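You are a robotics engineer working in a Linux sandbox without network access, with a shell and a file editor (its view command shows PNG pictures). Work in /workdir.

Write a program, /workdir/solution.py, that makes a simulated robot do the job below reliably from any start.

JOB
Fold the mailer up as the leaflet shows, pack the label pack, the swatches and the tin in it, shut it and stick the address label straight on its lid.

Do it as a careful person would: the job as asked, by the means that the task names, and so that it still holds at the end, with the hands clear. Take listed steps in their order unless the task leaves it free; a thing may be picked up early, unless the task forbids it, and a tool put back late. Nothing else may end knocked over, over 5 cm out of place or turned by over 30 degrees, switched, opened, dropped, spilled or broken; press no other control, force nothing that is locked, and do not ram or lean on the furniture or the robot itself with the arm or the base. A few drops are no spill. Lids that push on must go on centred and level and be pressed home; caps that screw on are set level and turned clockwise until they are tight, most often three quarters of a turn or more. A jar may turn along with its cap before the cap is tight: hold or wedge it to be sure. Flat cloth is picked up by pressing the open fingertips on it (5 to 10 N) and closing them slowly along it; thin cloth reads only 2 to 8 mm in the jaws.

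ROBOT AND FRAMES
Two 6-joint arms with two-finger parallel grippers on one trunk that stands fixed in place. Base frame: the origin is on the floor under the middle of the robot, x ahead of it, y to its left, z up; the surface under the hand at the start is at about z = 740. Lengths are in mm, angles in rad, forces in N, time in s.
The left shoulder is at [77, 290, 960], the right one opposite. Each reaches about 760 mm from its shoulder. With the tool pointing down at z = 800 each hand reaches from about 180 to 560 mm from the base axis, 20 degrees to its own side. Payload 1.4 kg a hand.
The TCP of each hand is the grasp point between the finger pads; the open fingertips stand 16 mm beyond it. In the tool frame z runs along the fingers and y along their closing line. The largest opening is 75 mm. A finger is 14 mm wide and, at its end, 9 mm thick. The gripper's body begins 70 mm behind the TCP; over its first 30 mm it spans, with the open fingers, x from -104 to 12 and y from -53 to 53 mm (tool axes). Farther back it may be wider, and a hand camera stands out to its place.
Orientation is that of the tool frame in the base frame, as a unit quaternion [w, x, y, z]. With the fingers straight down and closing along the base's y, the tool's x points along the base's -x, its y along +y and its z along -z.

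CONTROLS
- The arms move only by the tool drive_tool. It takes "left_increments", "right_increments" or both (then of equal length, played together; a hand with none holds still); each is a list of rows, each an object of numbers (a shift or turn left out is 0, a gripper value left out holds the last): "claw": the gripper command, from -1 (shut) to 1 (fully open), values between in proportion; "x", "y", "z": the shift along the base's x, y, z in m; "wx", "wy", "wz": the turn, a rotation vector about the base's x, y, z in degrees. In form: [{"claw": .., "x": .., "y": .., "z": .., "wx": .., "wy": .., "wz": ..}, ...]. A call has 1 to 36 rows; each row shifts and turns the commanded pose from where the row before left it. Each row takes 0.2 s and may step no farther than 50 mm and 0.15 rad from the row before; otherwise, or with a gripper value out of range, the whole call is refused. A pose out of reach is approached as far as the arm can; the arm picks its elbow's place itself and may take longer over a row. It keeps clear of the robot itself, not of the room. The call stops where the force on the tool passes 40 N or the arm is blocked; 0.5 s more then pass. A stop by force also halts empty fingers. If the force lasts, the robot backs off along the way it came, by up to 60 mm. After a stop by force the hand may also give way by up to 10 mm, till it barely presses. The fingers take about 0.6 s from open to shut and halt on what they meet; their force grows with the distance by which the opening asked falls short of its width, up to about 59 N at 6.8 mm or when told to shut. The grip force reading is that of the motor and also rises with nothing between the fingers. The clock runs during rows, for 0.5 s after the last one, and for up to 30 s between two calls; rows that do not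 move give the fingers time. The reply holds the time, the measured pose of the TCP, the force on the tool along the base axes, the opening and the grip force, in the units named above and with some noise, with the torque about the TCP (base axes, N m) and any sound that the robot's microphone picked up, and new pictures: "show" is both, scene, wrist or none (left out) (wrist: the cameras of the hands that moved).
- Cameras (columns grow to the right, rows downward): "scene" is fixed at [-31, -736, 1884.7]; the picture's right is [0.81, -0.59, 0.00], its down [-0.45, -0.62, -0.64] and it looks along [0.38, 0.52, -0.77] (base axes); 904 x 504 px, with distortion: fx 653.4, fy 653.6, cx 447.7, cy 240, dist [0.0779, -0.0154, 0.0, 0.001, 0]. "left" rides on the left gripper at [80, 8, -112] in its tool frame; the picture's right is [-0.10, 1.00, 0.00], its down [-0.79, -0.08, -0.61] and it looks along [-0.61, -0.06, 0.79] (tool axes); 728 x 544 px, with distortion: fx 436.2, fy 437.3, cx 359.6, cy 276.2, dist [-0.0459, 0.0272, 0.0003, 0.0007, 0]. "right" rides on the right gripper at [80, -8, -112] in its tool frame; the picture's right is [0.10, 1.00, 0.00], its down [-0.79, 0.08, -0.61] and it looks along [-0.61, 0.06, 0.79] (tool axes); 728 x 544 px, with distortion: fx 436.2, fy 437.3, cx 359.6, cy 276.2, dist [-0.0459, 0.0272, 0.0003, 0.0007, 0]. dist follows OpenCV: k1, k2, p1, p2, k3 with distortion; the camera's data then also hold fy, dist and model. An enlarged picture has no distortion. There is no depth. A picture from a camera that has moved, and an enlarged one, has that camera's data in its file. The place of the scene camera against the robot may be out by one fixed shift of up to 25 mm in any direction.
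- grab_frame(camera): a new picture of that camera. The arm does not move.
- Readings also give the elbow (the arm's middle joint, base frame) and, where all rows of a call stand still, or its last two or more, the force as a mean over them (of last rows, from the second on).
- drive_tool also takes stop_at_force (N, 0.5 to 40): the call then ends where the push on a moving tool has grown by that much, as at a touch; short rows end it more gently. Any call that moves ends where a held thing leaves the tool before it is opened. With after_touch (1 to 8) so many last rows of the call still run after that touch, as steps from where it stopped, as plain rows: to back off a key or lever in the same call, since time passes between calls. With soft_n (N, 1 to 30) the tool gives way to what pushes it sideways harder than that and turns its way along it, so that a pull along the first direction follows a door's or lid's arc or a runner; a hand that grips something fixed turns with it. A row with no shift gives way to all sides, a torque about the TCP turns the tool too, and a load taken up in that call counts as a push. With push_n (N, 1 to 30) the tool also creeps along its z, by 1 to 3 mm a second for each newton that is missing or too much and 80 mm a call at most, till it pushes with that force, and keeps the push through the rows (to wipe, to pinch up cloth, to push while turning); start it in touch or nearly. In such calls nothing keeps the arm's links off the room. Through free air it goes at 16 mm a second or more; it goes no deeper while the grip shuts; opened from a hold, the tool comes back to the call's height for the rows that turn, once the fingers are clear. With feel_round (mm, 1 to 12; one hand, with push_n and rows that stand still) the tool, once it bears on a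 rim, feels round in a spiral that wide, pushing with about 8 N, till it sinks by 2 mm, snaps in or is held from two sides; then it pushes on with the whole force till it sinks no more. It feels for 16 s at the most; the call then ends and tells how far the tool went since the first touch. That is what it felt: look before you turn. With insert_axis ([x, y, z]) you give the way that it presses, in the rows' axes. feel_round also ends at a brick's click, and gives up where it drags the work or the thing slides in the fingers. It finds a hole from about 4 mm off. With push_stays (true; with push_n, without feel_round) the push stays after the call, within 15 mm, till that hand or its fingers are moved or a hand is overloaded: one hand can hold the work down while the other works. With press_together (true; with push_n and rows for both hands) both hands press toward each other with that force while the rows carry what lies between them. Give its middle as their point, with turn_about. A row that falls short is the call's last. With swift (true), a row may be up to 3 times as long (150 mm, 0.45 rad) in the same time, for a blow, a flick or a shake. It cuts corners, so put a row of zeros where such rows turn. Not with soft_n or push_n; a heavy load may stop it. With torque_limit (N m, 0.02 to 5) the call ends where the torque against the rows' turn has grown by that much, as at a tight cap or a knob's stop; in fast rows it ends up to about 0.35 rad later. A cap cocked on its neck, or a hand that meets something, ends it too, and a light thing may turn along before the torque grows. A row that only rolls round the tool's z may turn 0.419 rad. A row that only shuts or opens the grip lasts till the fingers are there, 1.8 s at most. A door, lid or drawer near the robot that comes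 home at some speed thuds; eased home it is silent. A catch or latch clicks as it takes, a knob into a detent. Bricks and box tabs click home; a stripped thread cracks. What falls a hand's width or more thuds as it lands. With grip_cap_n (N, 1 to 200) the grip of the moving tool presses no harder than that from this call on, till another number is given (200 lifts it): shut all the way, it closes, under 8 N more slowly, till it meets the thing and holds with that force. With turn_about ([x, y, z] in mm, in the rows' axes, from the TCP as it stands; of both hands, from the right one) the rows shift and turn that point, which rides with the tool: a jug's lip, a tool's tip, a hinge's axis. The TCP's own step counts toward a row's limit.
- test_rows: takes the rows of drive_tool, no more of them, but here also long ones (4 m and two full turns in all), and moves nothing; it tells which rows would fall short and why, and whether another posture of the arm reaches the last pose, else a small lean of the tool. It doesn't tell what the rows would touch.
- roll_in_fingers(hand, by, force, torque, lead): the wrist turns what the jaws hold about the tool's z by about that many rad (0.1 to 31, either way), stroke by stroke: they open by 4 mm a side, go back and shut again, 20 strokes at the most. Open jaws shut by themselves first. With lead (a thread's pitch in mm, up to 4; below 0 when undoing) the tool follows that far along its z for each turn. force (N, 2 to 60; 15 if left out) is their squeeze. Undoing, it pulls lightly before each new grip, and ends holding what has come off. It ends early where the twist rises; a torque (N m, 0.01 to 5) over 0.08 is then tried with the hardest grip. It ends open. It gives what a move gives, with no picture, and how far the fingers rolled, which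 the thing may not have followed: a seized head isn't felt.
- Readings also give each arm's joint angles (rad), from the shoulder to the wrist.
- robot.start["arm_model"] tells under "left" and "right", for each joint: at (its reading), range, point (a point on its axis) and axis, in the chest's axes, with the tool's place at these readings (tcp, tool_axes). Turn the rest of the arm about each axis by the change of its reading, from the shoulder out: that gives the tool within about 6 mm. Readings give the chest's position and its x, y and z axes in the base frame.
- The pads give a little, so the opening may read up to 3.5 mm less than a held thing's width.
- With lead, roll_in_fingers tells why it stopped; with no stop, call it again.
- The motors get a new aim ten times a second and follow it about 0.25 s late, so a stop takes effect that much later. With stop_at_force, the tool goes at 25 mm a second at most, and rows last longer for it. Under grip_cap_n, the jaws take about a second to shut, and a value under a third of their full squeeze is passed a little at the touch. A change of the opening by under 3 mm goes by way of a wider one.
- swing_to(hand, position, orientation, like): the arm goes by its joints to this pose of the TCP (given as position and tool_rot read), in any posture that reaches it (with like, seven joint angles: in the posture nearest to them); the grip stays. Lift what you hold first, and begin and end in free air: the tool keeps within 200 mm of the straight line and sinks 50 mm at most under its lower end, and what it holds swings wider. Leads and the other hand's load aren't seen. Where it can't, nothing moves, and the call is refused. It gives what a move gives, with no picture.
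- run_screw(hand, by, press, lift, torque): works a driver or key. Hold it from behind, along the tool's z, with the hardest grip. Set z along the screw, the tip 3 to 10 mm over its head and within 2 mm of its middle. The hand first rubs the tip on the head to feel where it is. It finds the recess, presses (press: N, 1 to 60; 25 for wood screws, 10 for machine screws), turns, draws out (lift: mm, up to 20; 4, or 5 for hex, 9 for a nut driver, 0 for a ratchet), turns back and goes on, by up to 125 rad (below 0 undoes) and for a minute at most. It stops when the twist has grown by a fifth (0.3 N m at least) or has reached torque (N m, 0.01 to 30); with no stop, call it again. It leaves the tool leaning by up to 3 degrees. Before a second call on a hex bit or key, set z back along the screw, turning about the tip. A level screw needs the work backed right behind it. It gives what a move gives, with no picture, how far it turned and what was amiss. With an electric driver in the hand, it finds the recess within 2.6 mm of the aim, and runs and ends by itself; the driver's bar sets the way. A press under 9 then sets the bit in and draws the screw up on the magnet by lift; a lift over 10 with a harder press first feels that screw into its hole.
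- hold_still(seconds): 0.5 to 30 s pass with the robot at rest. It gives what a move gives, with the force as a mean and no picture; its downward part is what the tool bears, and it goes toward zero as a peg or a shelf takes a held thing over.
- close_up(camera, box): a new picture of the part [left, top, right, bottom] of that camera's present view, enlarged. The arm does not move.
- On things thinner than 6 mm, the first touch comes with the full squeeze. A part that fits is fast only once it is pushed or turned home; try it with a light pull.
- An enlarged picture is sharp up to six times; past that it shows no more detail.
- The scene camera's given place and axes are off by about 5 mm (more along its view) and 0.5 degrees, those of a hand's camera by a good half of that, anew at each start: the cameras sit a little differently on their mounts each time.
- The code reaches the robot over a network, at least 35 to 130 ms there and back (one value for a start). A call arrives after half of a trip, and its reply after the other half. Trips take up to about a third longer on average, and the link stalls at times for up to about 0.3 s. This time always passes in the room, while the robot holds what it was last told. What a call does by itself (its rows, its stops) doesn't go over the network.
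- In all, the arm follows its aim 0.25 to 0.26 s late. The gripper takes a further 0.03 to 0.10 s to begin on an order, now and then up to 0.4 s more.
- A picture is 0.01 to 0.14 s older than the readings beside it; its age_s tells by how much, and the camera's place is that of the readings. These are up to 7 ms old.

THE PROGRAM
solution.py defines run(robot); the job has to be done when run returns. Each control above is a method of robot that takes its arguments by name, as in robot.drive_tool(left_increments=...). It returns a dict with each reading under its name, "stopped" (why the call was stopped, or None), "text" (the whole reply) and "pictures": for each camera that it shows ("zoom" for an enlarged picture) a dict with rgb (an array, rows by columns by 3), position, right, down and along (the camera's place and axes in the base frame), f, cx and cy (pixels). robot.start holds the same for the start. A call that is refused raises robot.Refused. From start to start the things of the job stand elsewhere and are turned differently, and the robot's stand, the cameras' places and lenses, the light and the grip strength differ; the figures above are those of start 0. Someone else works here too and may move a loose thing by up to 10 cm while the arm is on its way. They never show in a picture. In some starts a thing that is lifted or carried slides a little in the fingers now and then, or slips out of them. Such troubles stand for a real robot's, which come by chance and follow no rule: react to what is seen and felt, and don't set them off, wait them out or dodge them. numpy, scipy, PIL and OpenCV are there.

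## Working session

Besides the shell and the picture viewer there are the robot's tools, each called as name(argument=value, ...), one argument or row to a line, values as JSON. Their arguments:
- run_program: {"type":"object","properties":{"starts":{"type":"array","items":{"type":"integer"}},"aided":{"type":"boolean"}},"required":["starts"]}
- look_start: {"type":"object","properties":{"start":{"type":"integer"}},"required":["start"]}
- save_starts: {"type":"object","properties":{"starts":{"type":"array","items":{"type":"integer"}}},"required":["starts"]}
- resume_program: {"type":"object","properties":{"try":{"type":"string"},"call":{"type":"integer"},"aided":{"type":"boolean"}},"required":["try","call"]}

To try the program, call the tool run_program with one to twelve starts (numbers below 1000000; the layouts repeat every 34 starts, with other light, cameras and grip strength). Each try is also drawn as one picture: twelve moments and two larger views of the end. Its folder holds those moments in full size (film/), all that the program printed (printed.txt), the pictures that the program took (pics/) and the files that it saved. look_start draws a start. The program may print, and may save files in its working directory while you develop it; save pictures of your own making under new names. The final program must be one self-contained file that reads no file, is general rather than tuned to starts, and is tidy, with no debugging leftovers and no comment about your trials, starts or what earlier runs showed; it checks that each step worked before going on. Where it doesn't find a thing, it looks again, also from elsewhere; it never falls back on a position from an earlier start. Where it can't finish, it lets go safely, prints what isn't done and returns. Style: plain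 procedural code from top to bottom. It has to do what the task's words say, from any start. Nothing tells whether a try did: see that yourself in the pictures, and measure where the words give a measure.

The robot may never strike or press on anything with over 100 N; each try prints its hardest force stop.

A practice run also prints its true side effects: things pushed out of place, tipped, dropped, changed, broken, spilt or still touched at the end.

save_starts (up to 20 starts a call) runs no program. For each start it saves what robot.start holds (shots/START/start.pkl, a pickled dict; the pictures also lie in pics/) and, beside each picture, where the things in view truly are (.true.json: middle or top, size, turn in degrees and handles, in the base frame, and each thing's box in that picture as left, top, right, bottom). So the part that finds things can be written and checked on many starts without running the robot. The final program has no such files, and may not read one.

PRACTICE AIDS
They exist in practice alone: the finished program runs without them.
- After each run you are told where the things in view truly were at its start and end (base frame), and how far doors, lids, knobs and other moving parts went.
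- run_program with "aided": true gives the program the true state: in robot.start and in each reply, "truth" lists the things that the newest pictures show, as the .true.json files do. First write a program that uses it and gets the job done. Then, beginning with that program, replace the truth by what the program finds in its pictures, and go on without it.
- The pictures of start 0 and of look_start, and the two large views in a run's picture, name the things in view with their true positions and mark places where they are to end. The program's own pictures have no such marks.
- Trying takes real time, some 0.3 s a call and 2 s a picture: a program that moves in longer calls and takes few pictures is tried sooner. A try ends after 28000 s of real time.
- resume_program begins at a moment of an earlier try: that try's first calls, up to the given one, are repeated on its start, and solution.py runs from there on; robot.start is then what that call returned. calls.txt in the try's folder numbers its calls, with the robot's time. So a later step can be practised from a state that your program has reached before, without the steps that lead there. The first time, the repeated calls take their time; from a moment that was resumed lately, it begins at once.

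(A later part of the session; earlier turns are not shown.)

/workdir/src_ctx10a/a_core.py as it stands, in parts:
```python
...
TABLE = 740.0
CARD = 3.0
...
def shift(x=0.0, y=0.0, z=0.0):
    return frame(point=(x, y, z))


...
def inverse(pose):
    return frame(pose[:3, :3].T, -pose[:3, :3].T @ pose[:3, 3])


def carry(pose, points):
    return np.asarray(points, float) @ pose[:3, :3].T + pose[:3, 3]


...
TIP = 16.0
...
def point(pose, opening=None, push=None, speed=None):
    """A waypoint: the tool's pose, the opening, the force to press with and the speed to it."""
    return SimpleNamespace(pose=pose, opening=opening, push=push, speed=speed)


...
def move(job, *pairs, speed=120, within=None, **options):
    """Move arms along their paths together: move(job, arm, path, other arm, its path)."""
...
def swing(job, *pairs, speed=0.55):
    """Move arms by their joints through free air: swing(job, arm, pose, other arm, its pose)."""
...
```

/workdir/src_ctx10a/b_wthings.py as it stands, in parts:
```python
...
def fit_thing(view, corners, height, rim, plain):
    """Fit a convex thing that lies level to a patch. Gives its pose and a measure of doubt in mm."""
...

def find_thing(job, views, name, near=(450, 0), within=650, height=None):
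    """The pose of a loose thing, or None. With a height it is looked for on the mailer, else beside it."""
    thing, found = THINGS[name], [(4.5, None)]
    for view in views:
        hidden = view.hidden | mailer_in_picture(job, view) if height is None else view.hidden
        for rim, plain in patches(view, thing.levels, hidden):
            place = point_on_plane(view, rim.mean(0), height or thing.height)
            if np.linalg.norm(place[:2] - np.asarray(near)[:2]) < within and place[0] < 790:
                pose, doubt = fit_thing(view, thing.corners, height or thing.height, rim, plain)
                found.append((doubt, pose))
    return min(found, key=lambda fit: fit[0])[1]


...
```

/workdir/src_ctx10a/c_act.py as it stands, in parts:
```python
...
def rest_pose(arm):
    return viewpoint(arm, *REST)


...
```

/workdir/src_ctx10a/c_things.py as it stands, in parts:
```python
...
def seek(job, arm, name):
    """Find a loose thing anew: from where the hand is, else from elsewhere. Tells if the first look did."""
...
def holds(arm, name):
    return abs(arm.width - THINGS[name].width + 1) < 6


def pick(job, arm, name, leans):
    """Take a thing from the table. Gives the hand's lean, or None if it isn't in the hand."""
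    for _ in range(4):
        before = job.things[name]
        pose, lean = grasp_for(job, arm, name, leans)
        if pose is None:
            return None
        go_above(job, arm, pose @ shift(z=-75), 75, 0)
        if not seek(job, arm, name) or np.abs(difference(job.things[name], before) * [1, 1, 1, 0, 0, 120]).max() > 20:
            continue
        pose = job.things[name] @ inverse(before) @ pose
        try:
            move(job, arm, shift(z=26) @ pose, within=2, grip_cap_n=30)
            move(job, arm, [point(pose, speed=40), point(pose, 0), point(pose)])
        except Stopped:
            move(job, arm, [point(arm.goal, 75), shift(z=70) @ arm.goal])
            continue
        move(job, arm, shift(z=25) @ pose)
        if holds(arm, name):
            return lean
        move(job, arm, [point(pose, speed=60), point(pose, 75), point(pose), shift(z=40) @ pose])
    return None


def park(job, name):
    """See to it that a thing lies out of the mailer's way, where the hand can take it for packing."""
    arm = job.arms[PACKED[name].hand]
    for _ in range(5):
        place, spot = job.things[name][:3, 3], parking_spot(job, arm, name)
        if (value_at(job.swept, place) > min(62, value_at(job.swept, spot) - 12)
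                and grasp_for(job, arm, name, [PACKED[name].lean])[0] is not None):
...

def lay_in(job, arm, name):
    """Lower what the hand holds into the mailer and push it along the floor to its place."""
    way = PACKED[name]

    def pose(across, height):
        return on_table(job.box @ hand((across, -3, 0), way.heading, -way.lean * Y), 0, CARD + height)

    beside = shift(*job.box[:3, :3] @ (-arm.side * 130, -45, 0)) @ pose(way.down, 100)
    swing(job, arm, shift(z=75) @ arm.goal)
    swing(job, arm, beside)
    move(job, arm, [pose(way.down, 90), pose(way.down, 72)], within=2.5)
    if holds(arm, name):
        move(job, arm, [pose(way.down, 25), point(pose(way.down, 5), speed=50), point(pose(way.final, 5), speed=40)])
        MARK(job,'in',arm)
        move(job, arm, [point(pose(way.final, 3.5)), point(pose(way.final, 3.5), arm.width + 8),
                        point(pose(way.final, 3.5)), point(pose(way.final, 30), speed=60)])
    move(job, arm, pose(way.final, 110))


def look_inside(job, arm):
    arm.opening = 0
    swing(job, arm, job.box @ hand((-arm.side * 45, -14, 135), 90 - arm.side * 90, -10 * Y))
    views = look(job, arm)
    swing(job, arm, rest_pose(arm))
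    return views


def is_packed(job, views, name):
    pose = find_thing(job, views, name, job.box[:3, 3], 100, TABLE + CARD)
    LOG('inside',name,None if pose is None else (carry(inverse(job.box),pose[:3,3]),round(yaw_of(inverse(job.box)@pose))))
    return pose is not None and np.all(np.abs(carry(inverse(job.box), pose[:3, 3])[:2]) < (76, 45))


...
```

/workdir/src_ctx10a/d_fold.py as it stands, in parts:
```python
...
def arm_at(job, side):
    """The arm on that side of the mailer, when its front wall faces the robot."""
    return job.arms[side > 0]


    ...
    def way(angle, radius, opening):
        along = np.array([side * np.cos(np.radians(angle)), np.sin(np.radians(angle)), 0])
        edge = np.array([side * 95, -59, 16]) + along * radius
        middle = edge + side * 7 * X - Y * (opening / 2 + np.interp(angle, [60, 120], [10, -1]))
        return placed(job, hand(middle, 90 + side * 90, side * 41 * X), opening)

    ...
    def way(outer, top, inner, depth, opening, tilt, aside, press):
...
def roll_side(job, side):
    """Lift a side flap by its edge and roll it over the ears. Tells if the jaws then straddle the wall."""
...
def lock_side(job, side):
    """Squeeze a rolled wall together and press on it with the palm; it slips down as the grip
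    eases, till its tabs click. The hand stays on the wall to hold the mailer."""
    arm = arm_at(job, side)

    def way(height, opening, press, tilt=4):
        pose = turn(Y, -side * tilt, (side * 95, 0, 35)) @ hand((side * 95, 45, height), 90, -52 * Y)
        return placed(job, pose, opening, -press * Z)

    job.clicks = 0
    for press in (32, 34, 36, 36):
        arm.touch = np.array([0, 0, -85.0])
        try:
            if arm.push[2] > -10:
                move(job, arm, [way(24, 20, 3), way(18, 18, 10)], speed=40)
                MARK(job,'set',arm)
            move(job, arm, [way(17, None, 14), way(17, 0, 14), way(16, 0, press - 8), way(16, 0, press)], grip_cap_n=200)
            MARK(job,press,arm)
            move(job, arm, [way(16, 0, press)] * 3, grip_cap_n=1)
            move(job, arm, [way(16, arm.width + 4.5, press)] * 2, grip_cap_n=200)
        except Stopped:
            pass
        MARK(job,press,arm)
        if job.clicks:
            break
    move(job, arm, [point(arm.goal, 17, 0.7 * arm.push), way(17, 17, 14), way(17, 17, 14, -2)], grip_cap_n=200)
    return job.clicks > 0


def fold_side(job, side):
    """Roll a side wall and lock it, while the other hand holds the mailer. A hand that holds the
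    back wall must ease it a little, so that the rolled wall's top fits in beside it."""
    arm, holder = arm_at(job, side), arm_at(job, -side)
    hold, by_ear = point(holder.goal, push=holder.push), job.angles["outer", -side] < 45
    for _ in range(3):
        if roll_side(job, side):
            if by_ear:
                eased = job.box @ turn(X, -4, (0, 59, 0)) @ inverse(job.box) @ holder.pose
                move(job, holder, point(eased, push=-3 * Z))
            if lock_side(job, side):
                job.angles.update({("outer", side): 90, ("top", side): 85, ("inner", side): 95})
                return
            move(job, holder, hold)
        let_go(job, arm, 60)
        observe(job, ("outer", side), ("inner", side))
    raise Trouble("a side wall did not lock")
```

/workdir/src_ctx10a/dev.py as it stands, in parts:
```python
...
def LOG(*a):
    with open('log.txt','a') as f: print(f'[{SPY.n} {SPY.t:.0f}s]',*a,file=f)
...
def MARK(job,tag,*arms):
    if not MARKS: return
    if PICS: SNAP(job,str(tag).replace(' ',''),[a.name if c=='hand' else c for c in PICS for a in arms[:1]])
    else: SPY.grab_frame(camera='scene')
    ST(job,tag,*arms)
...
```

```bash
cd /workdir; cat src/e_lid.py src/f_label.py src/g_main.py src/dev.py src/x16.py src/x17.py src/z_wrap.py
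```

```text
# ---------------------------------------------------------------- shutting the lid

def crease_wings(job):
    """Both hands take a wing each and bend it forward, so that the two turns cancel."""
    def grip(side, angle):
        upright = panel_pose("lid", {"back": 90})
        pose = inverse(upright) @ hand(carry(upright, (side * 121, 190, CARD / 2)), 90 + side * 90, side * 56 * X)
        return job.box @ panel_pose(("wing", side), {**job.angles, ("wing", side): angle}) @ pose

    def both(make_path):
        return [item for side in (-1, 1) for item in (arm_at(job, side), make_path(side))]

    for arm in job.arms:
        arm.opening = 36
    swing(job, *both(lambda side: grip(side, 0) @ shift(z=-42)))
    move(job, *both(lambda side: point(grip(side, 0), speed=70)), within=2.5, grip_cap_n=200)
    move(job, *both(lambda side: point(grip(side, 0), 0)))
    MARK(job,'gripped',*job.arms)
    move(job, *both(lambda side: [grip(side, angle) for angle in (20, 40, 60, 73)]))
    MARK(job,'bent',*job.arms)
    move(job, *both(lambda side: [grip(side, 58), grip(side, 40), point(grip(side, 40), 36), point(grip(side, 40)),
                                  grip(side, 40) @ shift(z=-50)]))


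def wing_way(job, side, wing, lid, clamp=0.0, back_off=0.0):
    upright = panel_pose("lid", {"back": 90})
    panel = panel_pose(("wing", side), {"back": 90, ("wing", side): wing})
    pose = turn(Z, -side * 4) @ turn(X, np.interp(lid, [84, 140, 180], [-12, -23, -55])) @ hand((0, 0, 0), 90 + side * 90, side * 50 * X)
    corners = carry(pose, [(x, y, TIP) for x in (-7, 7) for y in (-17, 17)])
    corner = corners[np.argmin(corners @ (side * X + Y))]
    place = carry(panel, (side * 127, 207, -back_off))
    lowered = panel_pose("lid", {"back": job.angles["back"], "lid": lid - job.angles["back"]}) @ inverse(upright)
    tipped = lid - job.angles["back"] - job.angles["lid"]
    push = (panel[:3, 2] * min(2.5, (wing - job.angles["wing", side]) / 14) - side * clamp * X
            - Z * clamp * 0.55 * np.sin(np.radians(lid)) - Y * spring(175, tipped) / 150)
    return placed(job, lowered @ shift(*place - corner) @ pose, 27, lowered[:3, :3] @ push * (not back_off))


def lower_wings(job, end=148):
    """One fingertip of each hand folds a wing in till the other bears on its crease. The hands
    then draw the lid down between them, till the side walls hold the wings."""
    def way(*values):
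        return wing_way(job, *values)

    def both(make_path):
        return [item for side in (-1, 1) for item in (arm_at(job, side), make_path(side))]

    lid = job.angles["back"] + job.angles["lid"]
    for arm in job.arms:
        arm.opening = 27
    swing(job, *both(lambda side: way(side, job.angles["wing", side], lid, 0, 12).pose @ shift(z=-40)))
    move(job, *both(lambda side: way(side, job.angles["wing", side], lid, 0, 12)), within=2.5)
    move(job, *both(lambda side: [way(side, wing, lid) for wing in (50, 65, 80, 93)]), speed=60)
    MARK(job,'in',*job.arms)
    move(job, *both(lambda side: [way(side, 94, lid, 3), way(side, 94, lid, 7)]), speed=60)
    MARK(job,'clamp',*job.arms)
    for angle in np.linspace(lid, end, 5)[1:]:
        move(job, *both(lambda side: way(side, 94, angle, 7)), speed=60)
        MARK(job,round(angle),*job.arms)
    end -= 18
    move(job, *both(lambda side: [way(side, 94, end, 7), way(side, 94, end, 2), way(side, 90, end, 0, 12),
                                  way(side, 90, end, 0, 12).pose @ shift(z=-40)]), speed=60)


def fold_tuck(job):
    """The left hand holds the lid across a wing. The right one pushes the tuck over with one
    finger and squeezes it against the lid."""
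    left, right = job.arms
    lid = panel_pose("lid", job.angles) @ shift(0, 236.4, CARD / 2) @ turn(X, -90)

    def way(angle, radius, opening, pressing=1):
        along, normal = direction(Y, 90 + angle), direction(Y, 180 + angle)
        finger = along * radius - normal * CARD / 2 + Y * np.interp(angle, [70, 110], [6.5, 0])
        pose = (shift(*finger + 18 * X) @ turn(X, np.interp(angle, [0, 50, 100], [24, 14, 0]))
                @ hand(Y * opening / 2 + 4 * Z, 180, 36 * X))
        return placed(job, lid @ pose, opening, lid[:3, :3] @ normal * pressing * spring(164, max(angle, 0)) / radius)

    def squeezing(forward, opening):
        return placed(job, lid @ hand((18, -forward, -27), 180, 36 * X), opening)

    grip = job.box @ lid @ hand((-75, 0, -46), 0, -68 * X)
    path = [way(-20, 46, 0), way(-5, 44, 0), way(22, 44, 0), way(50, 42, 0), way(58, 41, 20), way(66, 40, 40),
            way(74, 39, 60), way(95, 38, 60), way(115, 37, 60), way(133, 36, 60)]
    left.opening, right.opening = 36, 0
    swing(job, left, grip @ shift(z=-85), right, shift(0, -140, 45) @ path[0].pose)
    move(job, left, grip, right, [shift(z=40) @ path[0].pose, path[0].pose], within=2.5, grip_cap_n=200)
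    move(job, left, [point(grip, 0), point(grip), point(grip, push=-4 * Z), point(grip, push=-8 * Z)])
    MARK(job,'held',left,right)
    move(job, right, path[1:4], speed=70)
    MARK(job,50,left,right)
    move(job, right, path[4:8], speed=70)
    MARK(job,95,left,right)
    move(job, right, path[8:], speed=70)
    MARK(job,133,left,right)
    move(job, right, [squeezing(10, 44), squeezing(6, 28), squeezing(4, 16), squeezing(4, 16)])
    MARK(job,'squeezed',left,right)
    move(job, right, [squeezing(6, 28), squeezing(12, 50), way(133, 36, 60, 0), way(110, 37, 60, 0), way(85, 38, 60, 0),
                      shift(z=40) @ way(85, 38, 60).pose, shift(0, -160, 40) @ way(85, 38, 60).pose])
    move(job, left, [point(grip), point(grip, 36), point(grip), grip @ shift(z=-75)])


def push_lid(job):
    """The open jaws straddle the lid's front edge, which draws the tuck in as the lid goes down."""
    right = job.arms[1]

    def way(rise, opening, force, gap=0.0, back=86.0):
        lid = panel_pose("lid", {"back": back, "lid": 180 - back - rise})
        tilt = np.interp(rise, [0, 16, 24], [0, 22, 52 - 24]) if rise < 24 else 52 - rise
        pose = turn(X, tilt) @ hand((0, 0, 0), 180, 22 * X)
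        corner = carry(pose, (0, 0, TIP)) + carry(turn(X, tilt), (-6.5, opening / 2, -2.6))
        return placed(job, shift(*carry(lid, (0, 211, -gap)) - corner) @ pose, opening, (0, 0.3 * force, -force))

    rise = 180 - job.angles["back"] - job.angles["lid"]
    right.opening = 50
    swing(job, right, shift(0, -130, 50) @ way(rise, 50, 0, 12).pose)
    move(job, right, [shift(z=35) @ way(rise, 50, 0, 12).pose, way(rise, 50, 0, 12)], within=2.5)
    move(job, right, [way(rise - 4, 44, 0.5), way(38, 32, 1.5), way(32, 30, 2)], speed=50)
    MARK(job,32,right)
    move(job, right, [way(25, 30, 2.5), way(18, 30, 3)], speed=40)
    MARK(job,18,right)
    move(job, right, [way(16, 50, 3), way(8, 50, 3.5), way(0, 50, 4)], speed=50)
    MARK(job,0,right)
    move(job, right, [way(-2, 50, 8), way(-2, 50, 12)], speed=60)
    MARK(job,'home',right)
    move(job, right, [way(0, 50, 3), way(5, 50, 1.5), way(12, 50, 1)], speed=20)
    MARK(job,'eased',right)
    move(job, right, [way(25, 50, 0), way(40, 50, 0), way(40, 50, 0, 40)], speed=30)


def shift_shut_box(job, goal):
    """Take the shut mailer between the two hands and slide it to another place."""
    def both(make_path):
        return [item for side in (-1, 1) for item in (arm_at(job, side), make_path(side))]

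    def way(side, box, gap=0.0, force=0.0, height=30.0):
        pose = hand((side * (104 + gap), 0, height), 90, (side * 18, -8, 0))
        return point(box @ pose, 0, -side * force * box[:3, 0])

    for arm in job.arms:
        arm.opening = 0
    swing(job, *both(lambda side: way(side, job.box, 14, 0, 100).pose))
    move(job, *both(lambda side: way(side, job.box, 14)), within=3)
    move(job, *both(lambda side: [way(side, job.box), way(side, job.box, 0, 3.5)]), speed=50)
    move(job, *both(lambda side: [way(side, between(job.box, goal, part), 0, 3.5) for part in (0.5, 1)]), speed=70)
    move(job, *both(lambda side: [way(side, goal), way(side, goal, 14), way(side, goal, 14, 0, 100)]))
    job.box = goal
# ---------------------------------------------------------------- the address label

def label_grip(label, pitch, roll, depth=11.0):
    """The hand at the label's near end, one finger over it and one under it."""
    return label @ hand((0, depth - LABEL_SIZE[1] / 2, 0), 90 + roll * 90, (pitch - 90) * Y)


def peel_label(job, label):
    right = job.arms[1]
    back = shift(*label[:3, :3] @ (0, -30, 0))
    grips = [label_grip(label, pitch, roll) for pitch in (28, 34, 40, 46) for roll in (-1, 1)]
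    grip = max(grips, key=lambda grip: min(0.15, room_of(right, [back @ grip, grip, shift(z=70) @ grip])))
    right.opening = 26
    swing(job, right, shift(z=70) @ back @ grip)
    move(job, right, back @ grip, within=2)
    move(job, right, point(grip, speed=50), within=1.5, grip_cap_n=200)
    move(job, right, [point(grip, 0), point(grip), point(grip)])
    MARK(job,'gripped',right)
    for length in (45, 70, 100, 150):
        move(job, right, point(shift(*label[:3, :3] @ (0, 0.15 * length, 0.52 * length)) @ grip, speed=30))


def stick_label(job, pitch, roll):
    left, right = job.arms
    far = np.array([20, 55.3, 66])

    def held(slope, lift=0.0, length=95.0, opening=None, back=0.0):
        tip = far + length * direction(-Y, slope) + Z * lift - Y * back
        return placed(job, hand(tip, 90 + roll * 90, (pitch - 90) * Y), opening)

    def dab(along, height=0.0, force=0.0):
        return placed(job, hand((20, along, 65 + (along - 20) * 0.045 + height), 0, (-32, 3, 0)), 0, -force * Z)

    swing(job, right, held(39, 40).pose)
    move(job, right, held(39, 8), within=1.5)
    MARK(job,'hover',right); LAB(job)
    move(job, right, [held(39, 0), held(36, 0), held(28, 0, 94)], speed=25)
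    MARK(job,'touch',right); LAB(job)
    move(job, right, [held(18, 0, 94), held(10, 0, 94.5), held(4, 0, 94.5)], speed=30)
    MARK(job,'down',right); LAB(job)
    go_above(job, left, dab(42).pose, 0, 30)
    for along in (42, 24, 6):
        move(job, left, [dab(along, 8), point(dab(along, 1).pose, speed=25), dab(along, 0, 4), dab(along, 0, 8)])
        if along > 6:
            move(job, left, [dab(along, 0, 2), dab(along, 10)])
    MARK(job,'held',left,right); LAB(job)
    move(job, right, [held(4, 4, 94.5, 12), held(4, 4, 94.5, 12)])
    MARK(job,'open',left,right); LAB(job)
    move(job, right, [held(4, 4, 94.5, 12, 15), held(4, 4, 94.5, 12, 28)], speed=20)
    MARK(job,'away',left,right); LAB(job)
    let_up(job, left)
# ---------------------------------------------------------------- the job

def survey(job):
    """Find the blank, the things and the free room, and learn the arms' errors on the way."""
    for arm in job.arms:
        take_over(job, arm)
    views = [view for place in SURVEY + CLOSE + [REST] for view in look_from(job, place, *job.arms)]
    if not learn_arms(job, views):
        raise Trouble("the blank was not found")
    for name in THINGS:
        job.things[name] = find_thing(job, views, name)
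        if job.things[name] is None:
            raise Trouble(f"the {name} was not found")
    label = job.things["address label"] @ turn(Z, 0)
    if label[:2, 1] @ (label[:2, 3] - job.arms[1].points[0][:2]) < 0:
        job.things["address label"] = label @ turn(Z, 180)
    plan_places(job, views)


def settle(job, goal):
    """Carry the mailer to a place, unless it stands there."""
    for _ in range(3):
        if np.linalg.norm(job.box[:2, 3] - goal[:2, 3]) > 12 or abs(wrap(yaw_of(job.box) - yaw_of(goal))) > 2.5:
            carry_box(job, goal)


def stage_a(job):
    for name in PACKED:
        park(job, name)
    observe(job)
    bring_blank(job, job.first)


def stage_b(job):
    raise_front(job)
    carry_box(job, job.second, job.bulge)
    settle(job, job.second)


def stage_c(job):
    for side in (1, -1):
        prefold_side(job, side)
    for side in (1, -1):
        prefold_back_ear(job, side)
    for side in (1, -1):
        prefold_front_ear(job, side)


def stage_d(job):
    left, right = job.arms
    raise_back(job)
    fold_side(job, 1)
    let_go(job, left)
    observe(job, "back", ("inner", -1))
    fold_side(job, -1)
    let_go(job, left, 30)
    let_go(job, right, 30)
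    observe(job, "back", "lid")


def stage_e(job):
    settle(job, flat(np.clip(job.edge + 64, 382, 405), 0, -90))
    for name in PACKED:
        pack(job, name)
    observe(job)
    settle(job, flat(np.clip(job.edge + 64, 382, 405), 0, -90))


def stage_f(job):
    fold_tuck(job)
    observe(job, "tuck", "lid")
    crease_wings(job)
    observe(job, ("wing", -1), ("wing", 1), "lid")
    lower_wings(job, 146)
    observe(job, "lid")
    push_lid(job)
    observe(job, "lid")


def stage_g(job):
    right = job.arms[1]
    shift_shut_box(job, flat(440, 0, -74))
    observe(job, "lid")
    peel_label(job, see_label(job))
    stick_label(job, 28, -1 if right.pose[:3, 0] @ Y > 0 else 1)
    observe(job, "lid")


import pickle, time, glob, os
np.set_printoptions(suppress=True, linewidth=220, precision=1)
class Spy:
    def __init__(s, robot, n=0):
        s.r=robot; s.n=n; s.start=robot.start; s.Refused=robot.Refused; s.truth={}; s.last=None; s.t=0; s.pic=0; s.seen=[]; s.fresh=False
    def __getattr__(s, k):
        f=getattr(s.r,k)
        def g(**kw):
            s.n+=1; r=f(**kw); s.last=r; s.t=r.get('time',s.t); s.pic+=bool(r.get('pictures'))
            if r.get('truth') and r.get('pictures'): s.truth={**s.truth,**{t['name'].replace('mailer ',''):t for t in r['truth']}}; s.seen=[t['name'].replace('mailer ','') for t in r['truth']]; s.fresh=True
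            for l in r['text'].split('\n'):
                if any(w in l for w in('click','thud','sound','crack','heard','short','stopped')) and not l.startswith('truth'): LOG('   ~',l[:200])
            return r
        return g
SPY=None; DRY=False
def LOG(*a):
    with open('log.txt','a') as f: print(f'[{SPY.n} {SPY.t:.0f}s]',*a,file=f)
SHORT={'front wall':'F','back wall':'B','lid':'L','tuck flap':'T'}
for s_,c_ in(('left','l'),('right','r')):
    for n_,k_ in(('front ear','fe'),('back ear','be'),('outer wall','O'),('wall top','P'),('inner wall','I'),('lid wing','W')): SHORT[s_+' '+n_]=c_+k_
def ANG(job=None):
    t=SPY.truth; o=' '.join(f"{k}{'=' if n in SPY.seen else '~'}{t[n]['now']:.0f}" for n,k in SHORT.items() if n in t and abs(t[n]['now'])>0.6)
    if 'mailer' in t: o+=f" box={[int(x) for x in t['mailer']['centre']]},{t['mailer']['yaw']:.0f},t{t['mailer']['tilt']}"
    return o
def ST(job,tag,*arms):
    o=''
    for a in arms:
        I=inverse(job.box); p=carry(I@a.pose,TIP*Z); o+=f' {a.name[0]}:tip{p} err{p-carry(I@a.goal,TIP*Z)} F{I[:3,:3]@a.force} w{a.width:.0f}'
    LOG(tag,o,ANG() if getattr(SPY,'fresh',0) is True else ''); SPY.fresh=False
def SNAP(job,tag,cams=('scene',),at=(0,40,30),size=260):
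    for c in cams:
        if c=='scene':
            p=job.scene; C=camera_pose(p); P=carry(job.box,at); uv=project(p,C,P); w=size*p['f']/np.linalg.norm(P-C[:3,3])
            b=[max(0,int(uv[0]-w)),max(0,int(uv[1]-w*.56)),min(903,int(uv[0]+w)),min(503,int(uv[1]+w*.56))]
            im=SPY.close_up(camera='scene',box=b)['pictures']['zoom']['rgb']
        else: im=SPY.grab_frame(camera=c)['pictures'][c]['rgb']
        im=im[:,:,::-1].copy(); cv2.putText(im,f'{SPY.n} {tag}',(5,28),0,1,(0,0,255),2); cv2.imwrite(f's{SPY.n:04d}_{tag}_{c}.jpg',im)
def SAVE(job,tag):
    r=job.robot; job.robot=None; rp=job.reply; job.reply=None
    pickle.dump((job,SPY.n),open(f'ck_{tag}.pkl','wb')); job.robot=r; job.reply=rp; LOG('CHECKPOINT',tag,'call',SPY.n)
def LOAD(robot,path):
    global SPY
    job,n=pickle.load(open(path,'rb')); SPY=job.robot=Spy(robot,n)
    job.clicks=0
    for a in job.arms: a.__dict__.setdefault('touch',TIP*Z); a.resting=0; a.error=np.r_[a.error,np.zeros(len(ERROR_SPREAD)-len(a.error))]; a.friction=FRICTION.copy()
    return job
def NEW(robot):
    global SPY
    SPY=Spy(robot)
    job=SimpleNamespace(robot=SPY,arms=[make_arm(robot.start,n) for n in HANDS],sightings=[],placings=[],clicks=0,things={},angles={k:0. for k in PANELS},scene=robot.start['pictures']['scene'])
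    take_readings(job,robot.start)
    return job
def TRUE(job):
    t=SPY.truth; m=t['mailer']; P=[];Q=[]
    loc={'front wall':(0,-59),'back wall':(0,59),'left outer wall':(-98.3,0),'right outer wall':(98.3,0)}
    return flat(*m['centre'][:2],m['yaw'])
def SEE(job,*arms):
    job.placings.append(np.array([*job.box[:2,3],yaw_of(job.box)]))
    ok=[note_blank(job,hand_view(job,a)) for a in arms]
    if not DRY: LOG('see',ok,calibrate(job),job.placings[-1],ANG())
_tr=take_readings
def take_readings(job,reply):
    _tr(job,reply)
    with open('rec.pkl','ab') as f:
        for a in job.arms:
            if hasattr(a,'aim') and a.name+'_moment' in reply: pickle.dump((SPY.n,a.name,a.command.copy(),a.aim.copy(),a.joints.copy(),a.lag.copy(),a.push.copy(),a.force.copy(),np.array(reply[a.name+'_moment']),a.pose.copy()),f)
def RESUME(robot,path,n,box=None):
    job=LOAD(robot,path); SPY.n=n
    if not DRY:
        take_readings(job,robot.start)
        for a in job.arms: a.push=np.zeros(3); take_over(job,a); a.opening=a.width
        for a in job.arms:
            if np.abs(difference(a.goal,rest_pose(a))[:3]).max()<25: a.goal=rest_pose(a)
    if box: job.box=flat(*box)
    return job
def TPOSE(job,name,z=TABLE):
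    m=SPY.truth[name]; return job.D@flat(*m['centre'][:2],m['yaw'],z)
def TBOX(job):
    if not DRY: job.box=TPOSE(job,'mailer')
TN={'front':'front wall','back':'back wall','lid':'lid','tuck':'tuck flap'}
for s_,w_ in((-1,'left'),(1,'right')):
    for k_,n_ in(('front ear','front ear'),('back ear','back ear'),('outer','outer wall'),('top','wall top'),('inner','inner wall'),('wing','lid wing')): TN[k_,s_]=w_+' '+n_
def TSTATE(job):
    if not hasattr(job,'angles'): job.angles={k:0. for k in TN}
    for k,n in TN.items():
        if n in SPY.truth: job.angles[k]=SPY.truth[n]['now']
    TBOX(job)
MARKS=True; PICS=()
def MARK(job,tag,*arms):
    if not MARKS: return
    if PICS: SNAP(job,str(tag).replace(' ',''),[a.name if c=='hand' else c for c in PICS for a in arms[:1]])
    else: SPY.grab_frame(camera='scene')
    ST(job,tag,*arms)
def observe(job,*names):
    global TAG
    TAG=('observe',names,dict(job.angles),job.box.copy())
    look_from(job,REST,*[a for a in job.arms if not a.push.any()]); TAG=''
    SPY.grab_frame(camera='scene'); SPY.fresh=False
    with open('states.pkl','ab') as f: pickle.dump((SPY.n,dict(SPY.truth),job.D),f)
    if not DRY: LOG('==>',ANG()); TSTATE(job); return
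    if not names and job.angles['front']==0 and getattr(job,'dry',0): job.box=job.first
    job.dry=1
    for k in names: job.angles[k]={'front':22 if job.angles[k]<17 else 88,'back':job.angles[k],'lid':job.angles[k],'tuck':88}.get(k,{'wing':35,'front ear':-38}.get(k[0],22))
def see_label(job):
    global TAG
    R=job.arms[1]; p=job.things['address label'][:3,3]; h=wrist_heading(R,p); TAG='label'
    R.opening=75
    for dh in(95,60):
        swing(job,R,within_reach(R,lambda lean:[hand(p,h+dh,carry(turn(Z,h),-lean*X),(-20,0,125))])[0]); look(job,R)
    TAG=''
    if DRY: return job.things['address label']
    L=TPOSE(job,'address label',LABEL_HEIGHT); return L if L[:3,1]@job.things['address label'][:3,1]>0 else L@turn(Z,180)
def ZOOM(job,tag,arm,at,size):
    p=SPY.grab_frame(camera=arm.name)['pictures'][arm.name]; C=arm.pose@lens_of(arm); P=carry(job.box,at); uv=project(p,C,P); w=size*p['f']/np.linalg.norm(P-C[:3,3])
    if DRY: return
    b=[max(0,int(uv[0]-w)),max(0,int(uv[1]-w*.75)),min(727,int(uv[0]+w)),min(543,int(uv[1]+w*.75))]
    im=SPY.close_up(camera=arm.name,box=b)['pictures']['zoom']['rgb'][:,:,::-1].copy(); cv2.putText(im,f'{SPY.n} {tag}',(5,28),0,1,(0,0,255),2); cv2.imwrite(f's{SPY.n:04d}_{tag}.jpg',im)
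def LAB(job):
    t=SPY.truth.get('address label')
    if t and not DRY: LOG('   label',carry(inverse(job.box),np.array(t['centre'])+(0,4,0)),round(t['yaw']+.5-yaw_of(job.box),1),t['tilt'],t['foot_top_z'],{k:v for k,v in t.items() if k not in('name','centre','size','yaw','tilt','foot_top_z','box')})
_hv=hand_view
TAG=''
def hand_view(job,arm):
    v=_hv(job,arm)
    if not DRY:
        p={k:x for k,x in v.picture.items() if k!='rgb'}
        with open('views.pkl','ab') as f:
            pickle.dump(dict(n=SPY.n,tag=TAG,name=arm.name,png=cv2.imencode('.png',v.picture['rgb'])[1],picture=p,truth=dict(SPY.truth),seen=list(SPY.seen),
                arms=[dict(joints=a.joints.copy(),lag=a.lag.copy(),width=a.width,error=a.error.copy()) for a in job.arms],box=getattr(job,'box',None),angles=dict(getattr(job,'angles',{}))),f)
    return v

def BEGIN(robot):
    job=NEW(robot)
    if DRY:
        for a in job.arms: take_over(job,a)
        j=pickle.load(open(os.environ.get('JOB','/workdir/v/job.pkl'),'rb')); job.__dict__.update(j); job.angles={k:0. for k in PANELS}; job.D=np.eye(4); return job
    pickle.dump(dict(robot.start),open('start.pkl','wb'))
    survey(job); m=SPY.truth['mailer']; job.D=job.box@inverse(flat(*m['centre'][:2],m['yaw']))
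    LOG('survey',len(job.sightings),round(calibrate(job),2),'edge',job.edge,'first',job.first[:2,3],round(yaw_of(job.first)),job.bulge,'second',job.second[:2,3],round(yaw_of(job.second)))
    return job
if True:
    _seek=seek
    def seek(job,arm,name): return True if DRY else _seek(job,arm,name)
    _ip=is_packed
    def is_packed(job,v,name): return True if DRY else _ip(job,v,name)
    _ho=holds
    def holds(arm,name): return True if DRY else _ho(arm,name)
    _ls=lock_side
    def lock_side(job,side): return _ls(job,side) or DRY
def STAGES(job,letters):
    for c in letters:
        globals()['stage_'+c](job); SAVE(job,c)
def run(robot):
    global MARKS
    MARKS=False
    job=BEGIN(robot)
    if DRY:
        STAGES(job,'abcde'); job.angles.update(lid=-1,back=87); fold_tuck(job); observe(job); crease_wings(job); observe(job,('wing',1),('wing',-1)); lower_wings(job,146); job.angles['lid']=45; observe(job); push_lid(job); observe(job); stage_g(job)
    else: STAGES(job,'abcdefg')
def run(robot):
    job=RESUME(robot,'/workdir/runs/081_start22/ck_c.pkl',359); L,R=job.arms
    STAGES(job,'defg')

_run=run
def run(robot):
    import traceback
    try: _run(robot)
    except Exception as e:
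        LOG('EXC',repr(e)[:200],[(f.name,f.line[:50]) for f in traceback.extract_tb(e.__traceback__)[1:4]])
        if DRY: raise
        SPY.grab_frame(camera='scene'); LOG(ANG())
```

```bash
cd /workdir; cat tools/views.py; cat /tmp/g.py; cat l3; cat mk
```

```text
"""exec this: loads src, gives load(run) -> (start, job, views)"""
import pickle,glob,sys,time,os,numpy as np
exec(''.join(open(f).read() for f in sorted(glob.glob('/workdir/src/[a-w]_*.py'))))
np.set_printoptions(suppress=True,linewidth=200,precision=1)
def LOG(*a): print(*a)
def MARK(*a): pass
def records(run):
    f=open(f'/workdir/runs/{run}/views.pkl','rb'); out=[]
    try:
        while 1: out.append(pickle.load(f))
    except EOFError: return out
def mkjob(run):
    st=pickle.load(open(f'/workdir/runs/{run}/start.pkl','rb'))
    return SimpleNamespace(arms=[make_arm(st,n) for n in HANDS],sightings=[],placings=[],clicks=0)
def mkview(job,r,errors=False):
    pic=dict(r['picture'],rgb=cv2.imdecode(r['png'],1))
    for a,s in zip(job.arms,r['arms']):
        a.joints,a.lag,a.width=s['joints'],s['lag'],s['width']; a.aim=a.joints
        if errors: a.error=s['error']
        a.pose=true_pose(a,a.joints,a.lag)
    job.robot=SimpleNamespace(grab_frame=lambda camera:{'pictures':{camera:pic}})
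    v=hand_view(job,job.arms[r['name']=='right']); v.rec=r; return v
def sheet(ims,cols,size,path='/workdir/v/a.png'):
    ims=[cv2.resize(i,size,interpolation=cv2.INTER_AREA) for i in ims]; ims+=[ims[0]*0]*(-len(ims)%cols)
    cv2.imwrite(path,np.vstack([np.hstack(ims[i:i+cols]) for i in range(0,len(ims),cols)])[:,:,::-1])
exec(open('/workdir/tools/views.py').read())
ims=[]
for run,n in(('084_start22',563),('085_start22',490)):
  job=mkjob('081_start22')
  for r in records(run):
    if r['n']==n:
        v=mkview(job,r,True); job.box=r['box']; rgb=v.picture['rgb'][40:260,120:420]; ims+=[rgb,cv2.applyColorMap(np.clip(v.tints['peach'][40:260,120:420]*400,0,255).astype(np.uint8),2)[:,:,::-1]]
        print([v.picture['rgb'][y,x].tolist() for y,x in((100,300),(160,220),(165,300),(200,200),(75,250),(130,325))])
        th=THINGS['label pack']
        for rim,plain in patches(v,th.levels,v.hidden):
            p,d=fit_thing(v,th.corners,743,rim,plain)
            if p is not None: print(len(rim),round(d,1),carry(inverse(job.box),p[:3,3]))
sheet(ims,4,(330,242))
#!/bin/bash
# l3 [lines] [width] [run]
cd /workdir; d=$(ls -d runs/${3:-}*/ | sort | tail -1); cat $d/log.txt | sed -E 's/[a-zA-Z]+~-?[0-9]+ //g; s/ +/ /g; s/\[ /[/g; s/[lr][fb]e=(8[7-9]|9[0-3]) //g; s/[lr]W=-?[0-3] //g; s/T=-?1 //; s/[lr][OPI]=(8[4-9]|9[0-5]) //g; s/([0-9])\.[0-9]?([] ])/\1\2/g; s/, 74[12]\]/]/; s/,t0//; s/; the commanded pose.*//' | cut -c1-${2:-190} | tail -${1:-40}
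#!/bin/bash
cd /workdir; (cat src/[a-w]_*.py 2>/dev/null; cat src/dev.py src/$1; echo; cat src/z_wrap.py) > solution.py
```

```bash
cd /workdir; ./l3 30 200 085
```

```text
[369 601s] 34 l:tip[-96 76 45] err[-1 -3 -0] F[0 1 7] w2 F=88 B=34 lP=1 lI=22 box=[383, -13],-94
[381 620s] 64 r:tip[94 48 45] err[-0 -3 -0] F[-0 -0 7] w2 F=88 B=67 rI=18 box=[382, -14],-95
[392 638s] 91 l:tip[-95 28 39] err[0 -1 5] F[0 1 10] w1 F=88 B=92 L=-8 lO=1 lP=1 lI=22 box=[383, -13, 745],-95,t3
[397 641s] ==> F=88 B=92 L=-7 lO=1 lP=1 lI=22 box=[383, -13, 745],-95,t2
[406 660s] rolled r:tip[81 42 36] err[-9 -1 7] F[1 -6 14] w21 l:tip[-103 26 36] err[-9 -4 2] F[-2 2 8] w2 lO=1 lP=1 rP=22 rI=136 box=[387, -6],-90
[408 663s] ~ stopped in row 5 (right hand): the held thing left the tool
[412 666s] set r:tip[83 45 17] err[-12 0 -0] F[-1 -0 8] w18 lP=1 rP=51 rI=124 box=[386, -5],-89
[414 668s] 32 r:tip[81 36 6] err[-14 -8 -9] F[3 -0 27] w8 lP=1 rP=58 rI=122 box=[386, 4],-91
[415 669s] ~ heard: click, click
[417 670s] 32 r:tip[83 37 3] err[-12 -8 -12] F[-4 -0 23] w15 lP=1 rP=81 rI=99 box=[386, 4],-91
[424 680s] ==> F=88 B=84 L=-1 rP=82 rI=99 box=[383, -7, 744],-91,t1
[435 700s] ~ stopped in row 6 (left hand): the held thing left the tool
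[439 704s] rolled l:tip[-82 39 27 ] err[8 -4 -2] F[1 -0 2] w20 r:tip[102 30 11] err[-0 -8 -5] F[-1 0 5] w17 lP=39 lI=127 rP=81 rI=99 box=[389, -14],-95
[441 706s] set l:tip[-84 42 16] err[12 -2 -1] F[0 -3 12] w17 lP=48 lI=124 rP=81 rI=99 box=[389, -14],-94
[443 708s] 32 l:tip[-88 36 7] err[7 -8 -8] F[-4 -2 28] w8 lP=57 lI=122 rP=81 rI=98 box=[390, -17],-94
[444 709s] ~ heard: click, click
[446 710s] 32 l:tip[-89 37 4] err[6 -8 -11] F[2 0 24] w15 lP=80 lI=100 rP=81 rI=98 box=[390, -17],-94
[456 723s] ==> lP=81 lI=99 rP=81 rI=98 box=[391, -16],-93
[456 723s] CHECKPOINT d call 456
[469 738s] ==> lP=81 lI=99 rP=81 rI=98 box=[385, -1],-89
[485 758s] in l:tip[-41 -3 12] err[0 -0 1] F[0 0 -0] w44 F=90 B=84 lP=81 lI=99 rP=81 rI=98 box=[385, 0],-90
[491 769s] inside label pack None
[508 790s] EXC Trouble('the label pack is nowhere to be seen') [('run', "STAGES(job,'defg')"), ('STAGES', "globals()['stage_'+c](job); SAVE(job,c)"), ('stage_e', 'pack(job, name)')]
[509 790s] lP=81 lI=99 rP=81 box=[383, 4],-91
```

```bash
cd /workdir; python3 - <<'E'
import re
def sub(path,a,b,n=1):
    s=open(path).read(); assert a in s,(path,a); open(path,'w').write(s.replace(a,b,n))
sub('src/c_things.py','''    """Lower what the hand holds into the mailer and push it along the floor to its place."""''','''    """Lower what the hand holds into the mailer and push it along the floor to its place.
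    Tells if it was still in the hand there."""''')
sub('src/c_things.py','''    if holds(arm, name):
        move(job, arm, [pose(way.down, 25), point(pose(way.down, 5), speed=50), point(pose(way.final, 5), speed=40)])
        MARK(job,'in',arm)
        move(job, arm, [point(pose(way.final, 3.5)), point(pose(way.final, 3.5), arm.width + 8),
                        point(pose(way.final, 3.5)), point(pose(way.final, 30), speed=60)])
    move(job, arm, pose(way.final, 110))
''','''    if holds(arm, name):
        move(job, arm, [pose(way.down, 25), point(pose(way.down, 5), speed=50), point(pose(way.final, 5), speed=40)])
        MARK(job,'in',arm)
    laid = holds(arm, name)
    if laid:
        move(job, arm, [point(pose(way.final, 3.5)), point(pose(way.final, 3.5), arm.width + 8),
                        point(pose(way.final, 3.5)), point(pose(way.final, 30), speed=60)])
    move(job, arm, pose(way.final, 110))
    swing(job, arm, beside)
    swing(job, arm, rest_pose(arm))
    return laid
''')
sub('src/c_things.py','''            lay_in(job, arm, name)
            if is_packed(job, look_inside(job, arm), name):
                return
            seek(job, arm, name)
''','''            if lay_in(job, arm, name):
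                return
            try:
                seek(job, arm, name)
            except Trouble:
                if is_packed(job, look_inside(job, arm), name):
                    return
                raise
''')
sub('src/c_things.py','''job.box[:3, 3], 100, TABLE + CARD)''','''job.box[:3, 3], 100, TABLE + CARD, 13)''')
sub('src/b_wthings.py','''within=650, height=None):''','''within=650, height=None, doubt=4.5):''')
sub('src/b_wthings.py','''[(4.5, None)]''','''[(doubt, None)]''')
sub('src/b_wthings.py','''                pose, doubt = fit_thing(view, thing.corners, height or thing.height, rim, plain)
                found.append((doubt, pose))
    return min(found, key=lambda fit: fit[0])[1]''','''                found.append(fit_thing(view, thing.corners, height or thing.height, rim, plain)[::-1])
    return min(found, key=lambda fit: fit[0])[1]''')
sub('src/d_fold.py','''            move(job, arm, [way(16, arm.width + 4.5, press)] * 2, grip_cap_n=200)
''','''            move(job, arm, [way(16, arm.width + 4.5, press)] * 2, grip_cap_n=200)
            if job.clicks:
                move(job, arm, [way(16, None, min(press + 3, 36))] * 3)
''')
sub('src/d_fold.py','''        if roll_side(job, side):
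            if by_ear:''','''        if roll_side(job, side):
            follow_hands(job, side)
            if by_ear:''')
sub('src/d_fold.py','''def fold_side(job, side):''','''def follow_hands(job, side):
    """The mailer gives way while a wall is rolled; the two hands on it tell by how much."""
    arm, holder = arm_at(job, side), arm_at(job, -side)
    slips = [carry(inverse(job.box), [carry(each.pose, TIP * Z), carry(each.goal, TIP * Z)]) for each in (arm, holder)]
    LOG('follow',[a-b for a,b in slips])
    job.box = job.box @ shift(x=0.7 * np.clip(np.mean([(real - aim)[0] for real, aim in slips]), -12, 12))


def fold_side(job, side):''')
E
grep -n "follow" src/*.py | head
```

```text
src/c_act.py:87:    """One stroke of two fingertips that press on the flat blank. The card follows only in part."""
src/d_fold.py:323:def follow_hands(job, side):
src/d_fold.py:327:    LOG('follow',[a-b for a,b in slips])
src/d_fold.py:338:            follow_hands(job, side)
```

```bash
cd /workdir; python3 - <<'E'
import re
s=open('src/d_fold.py').read()
s=re.sub(r'def follow_hands.*?(?=def fold_side)','',s,flags=re.S).replace('            follow_hands(job, side)\n','')
open('src/d_fold.py','w').write(s)
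E
./mk x16.py; JOB=/workdir/v/job22.pkl python3 -W ignore tools/dry.py 22 2>&1 | grep -E '!!|EXC|time|rror' | tail -5; ./mk x17.py
```

```text
time 593
```

resume_program(
  try="081_start22",
  call=359,
  aided=true,
)

```text
start 22: the program ran to its end; ended at 1010 s after 321 calls; force stops 0; side effects: none; picture: runs/086_start22/film.png
truly, at the start (base frame, mm): mailer middle [446.0, -28.0, 741.0], turned 153.0 degrees; label pack middle [492.0, 183.0, 748.0], turned -113.0 degrees; mailer inside top [445.0, -32.0, 743.0], turned 153.0 degrees; swatches middle [419.0, 288.0, 748.0], turned 114.0 degrees; tin middle [391.0, -359.0, 748.0], turned -179.0 degrees; address label middle [551.0, -434.0, 815.0], turned -93.0 degrees; mailer right lid wing middle [265.0, -137.0, 741.0], turned to 0.0 degrees (shut 90.0, open 0.0); mailer lid middle [364.0, -187.0, 741.0], turned to -0.0 degrees (shut 90.0, open 0.0); mailer tuck flap middle [324.0, -263.0, 741.0], turned to -0.0 degrees (shut 90.0, open 0.0); mailer right back ear middle [298.0, -51.0, 741.0], turned to 0.0 degrees (shut 90.0, open 0.0); mailer back wall middle [405.0, -109.0, 741.0], turned to -0.0 degrees (shut 90.0, open 0.0); mailer left lid wing middle [461.0, -239.0, 741.0], turned to 0.0 degrees (shut 90.0, open 0.0); mailer right outer wall middle [331.0, 32.0, 741.0], turned to -0.0 degrees (shut 90.0, open 0.0); mailer right wall top middle [300.0, 48.0, 741.0], turned to -0.0 degrees (shut 90.0, open 0.0); mailer left back ear middle [513.0, -163.0, 741.0], turned to 0.0 degrees (shut 90.0, open 0.0); mailer right inner wall middle [270.0, 64.0, 741.0], turned to -0.0 degrees (shut 90.0, open 0.0)
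truly, at the end (base frame, mm): mailer middle [426.0, -64.0, 741.0], turned -60.0 degrees; address label middle [444.0, -80.0, 804.0], turned -33.0 degrees; mailer right wall top middle [473.0, -146.0, 805.0], turned to 78.6 degrees (shut 90.0, open 0.0); mailer right front ear middle [444.0, -163.0, 772.0], turned to 89.5 degrees (shut 90.0, open 0.0); mailer right outer wall middle [474.0, -149.0, 773.0], turned to 89.7 degrees (shut 90.0, open 0.0); mailer right inner wall middle [471.0, -143.0, 775.0], turned to 101.7 degrees (shut 90.0, open 0.0); mailer front wall middle [374.0, -93.0, 773.0], turned to 89.2 degrees (shut 90.0, open 0.0); mailer right lid wing middle [475.0, -136.0, 779.0], turned to 87.9 degrees (shut 90.0, open 0.0); mailer tuck flap middle [380.0, -90.0, 773.0], turned to 82.4 degrees (shut 90.0, open 0.0); mailer lid middle [432.0, -60.0, 802.0], turned to 96.6 degrees (shut 90.0, open 0.0); mailer left wall top middle [379.0, 19.0, 805.0], turned to 81.1 degrees (shut 90.0, open 0.0); mailer left back ear middle [409.0, 37.0, 774.0], turned to 89.5 degrees (shut 90.0, open 0.0); mailer left outer wall middle [377.0, 22.0, 773.0], turned to 89.6 degrees (shut 90.0, open 0.0); mailer left lid wing middle [388.0, 16.0, 779.0], turned to 88.5 degrees (shut 90.0, open 0.0); mailer left inner wall middle [380.0, 16.0, 775.0], turned to 98.6 degrees (shut 90.0, open 0.0); label feeder middle [582.0, -436.0, 777.0], turned -93.0 degrees
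truly, parts that move: mailer right lid wing turns from 90 (shut) to 0 (open) degrees: 0 at the start, -3 to 88.6 on the way, 87.9 at the end; mailer lid turns from 90 (shut) to 0 (open) degrees: -0 at the start, -6.3 to 97.9 on the way, 96.6 at the end; mailer tuck flap turns from 90 (shut) to 0 (open) degrees: -0 at the start, -0 to 147.5 on the way, 82.4 at the end; mailer right back ear turns from 90 (shut) to 0 (open) degrees: 0 at the start, 0 to 90.1 on the way, 89.6 at the end; mailer back wall turns from 90 (shut) to 0 (open) degrees: -0 at the start, -0.1 to 92.3 on the way, 85.2 at the end; mailer left lid wing turns from 90 (shut) to 0 (open) degrees: 0 at the start, -1.9 to 89 on the way, 88.5 at the end; mailer right outer wall turns from 90 (shut) to 0 (open) degrees: -0 at the start, -0 to 90.5 on the way, 89.7 at the end; mailer right wall top turns from 90 (shut) to 0 (open) degrees: -0 at the start, -0 to 82.2 on the way, 78.6 at the end
```

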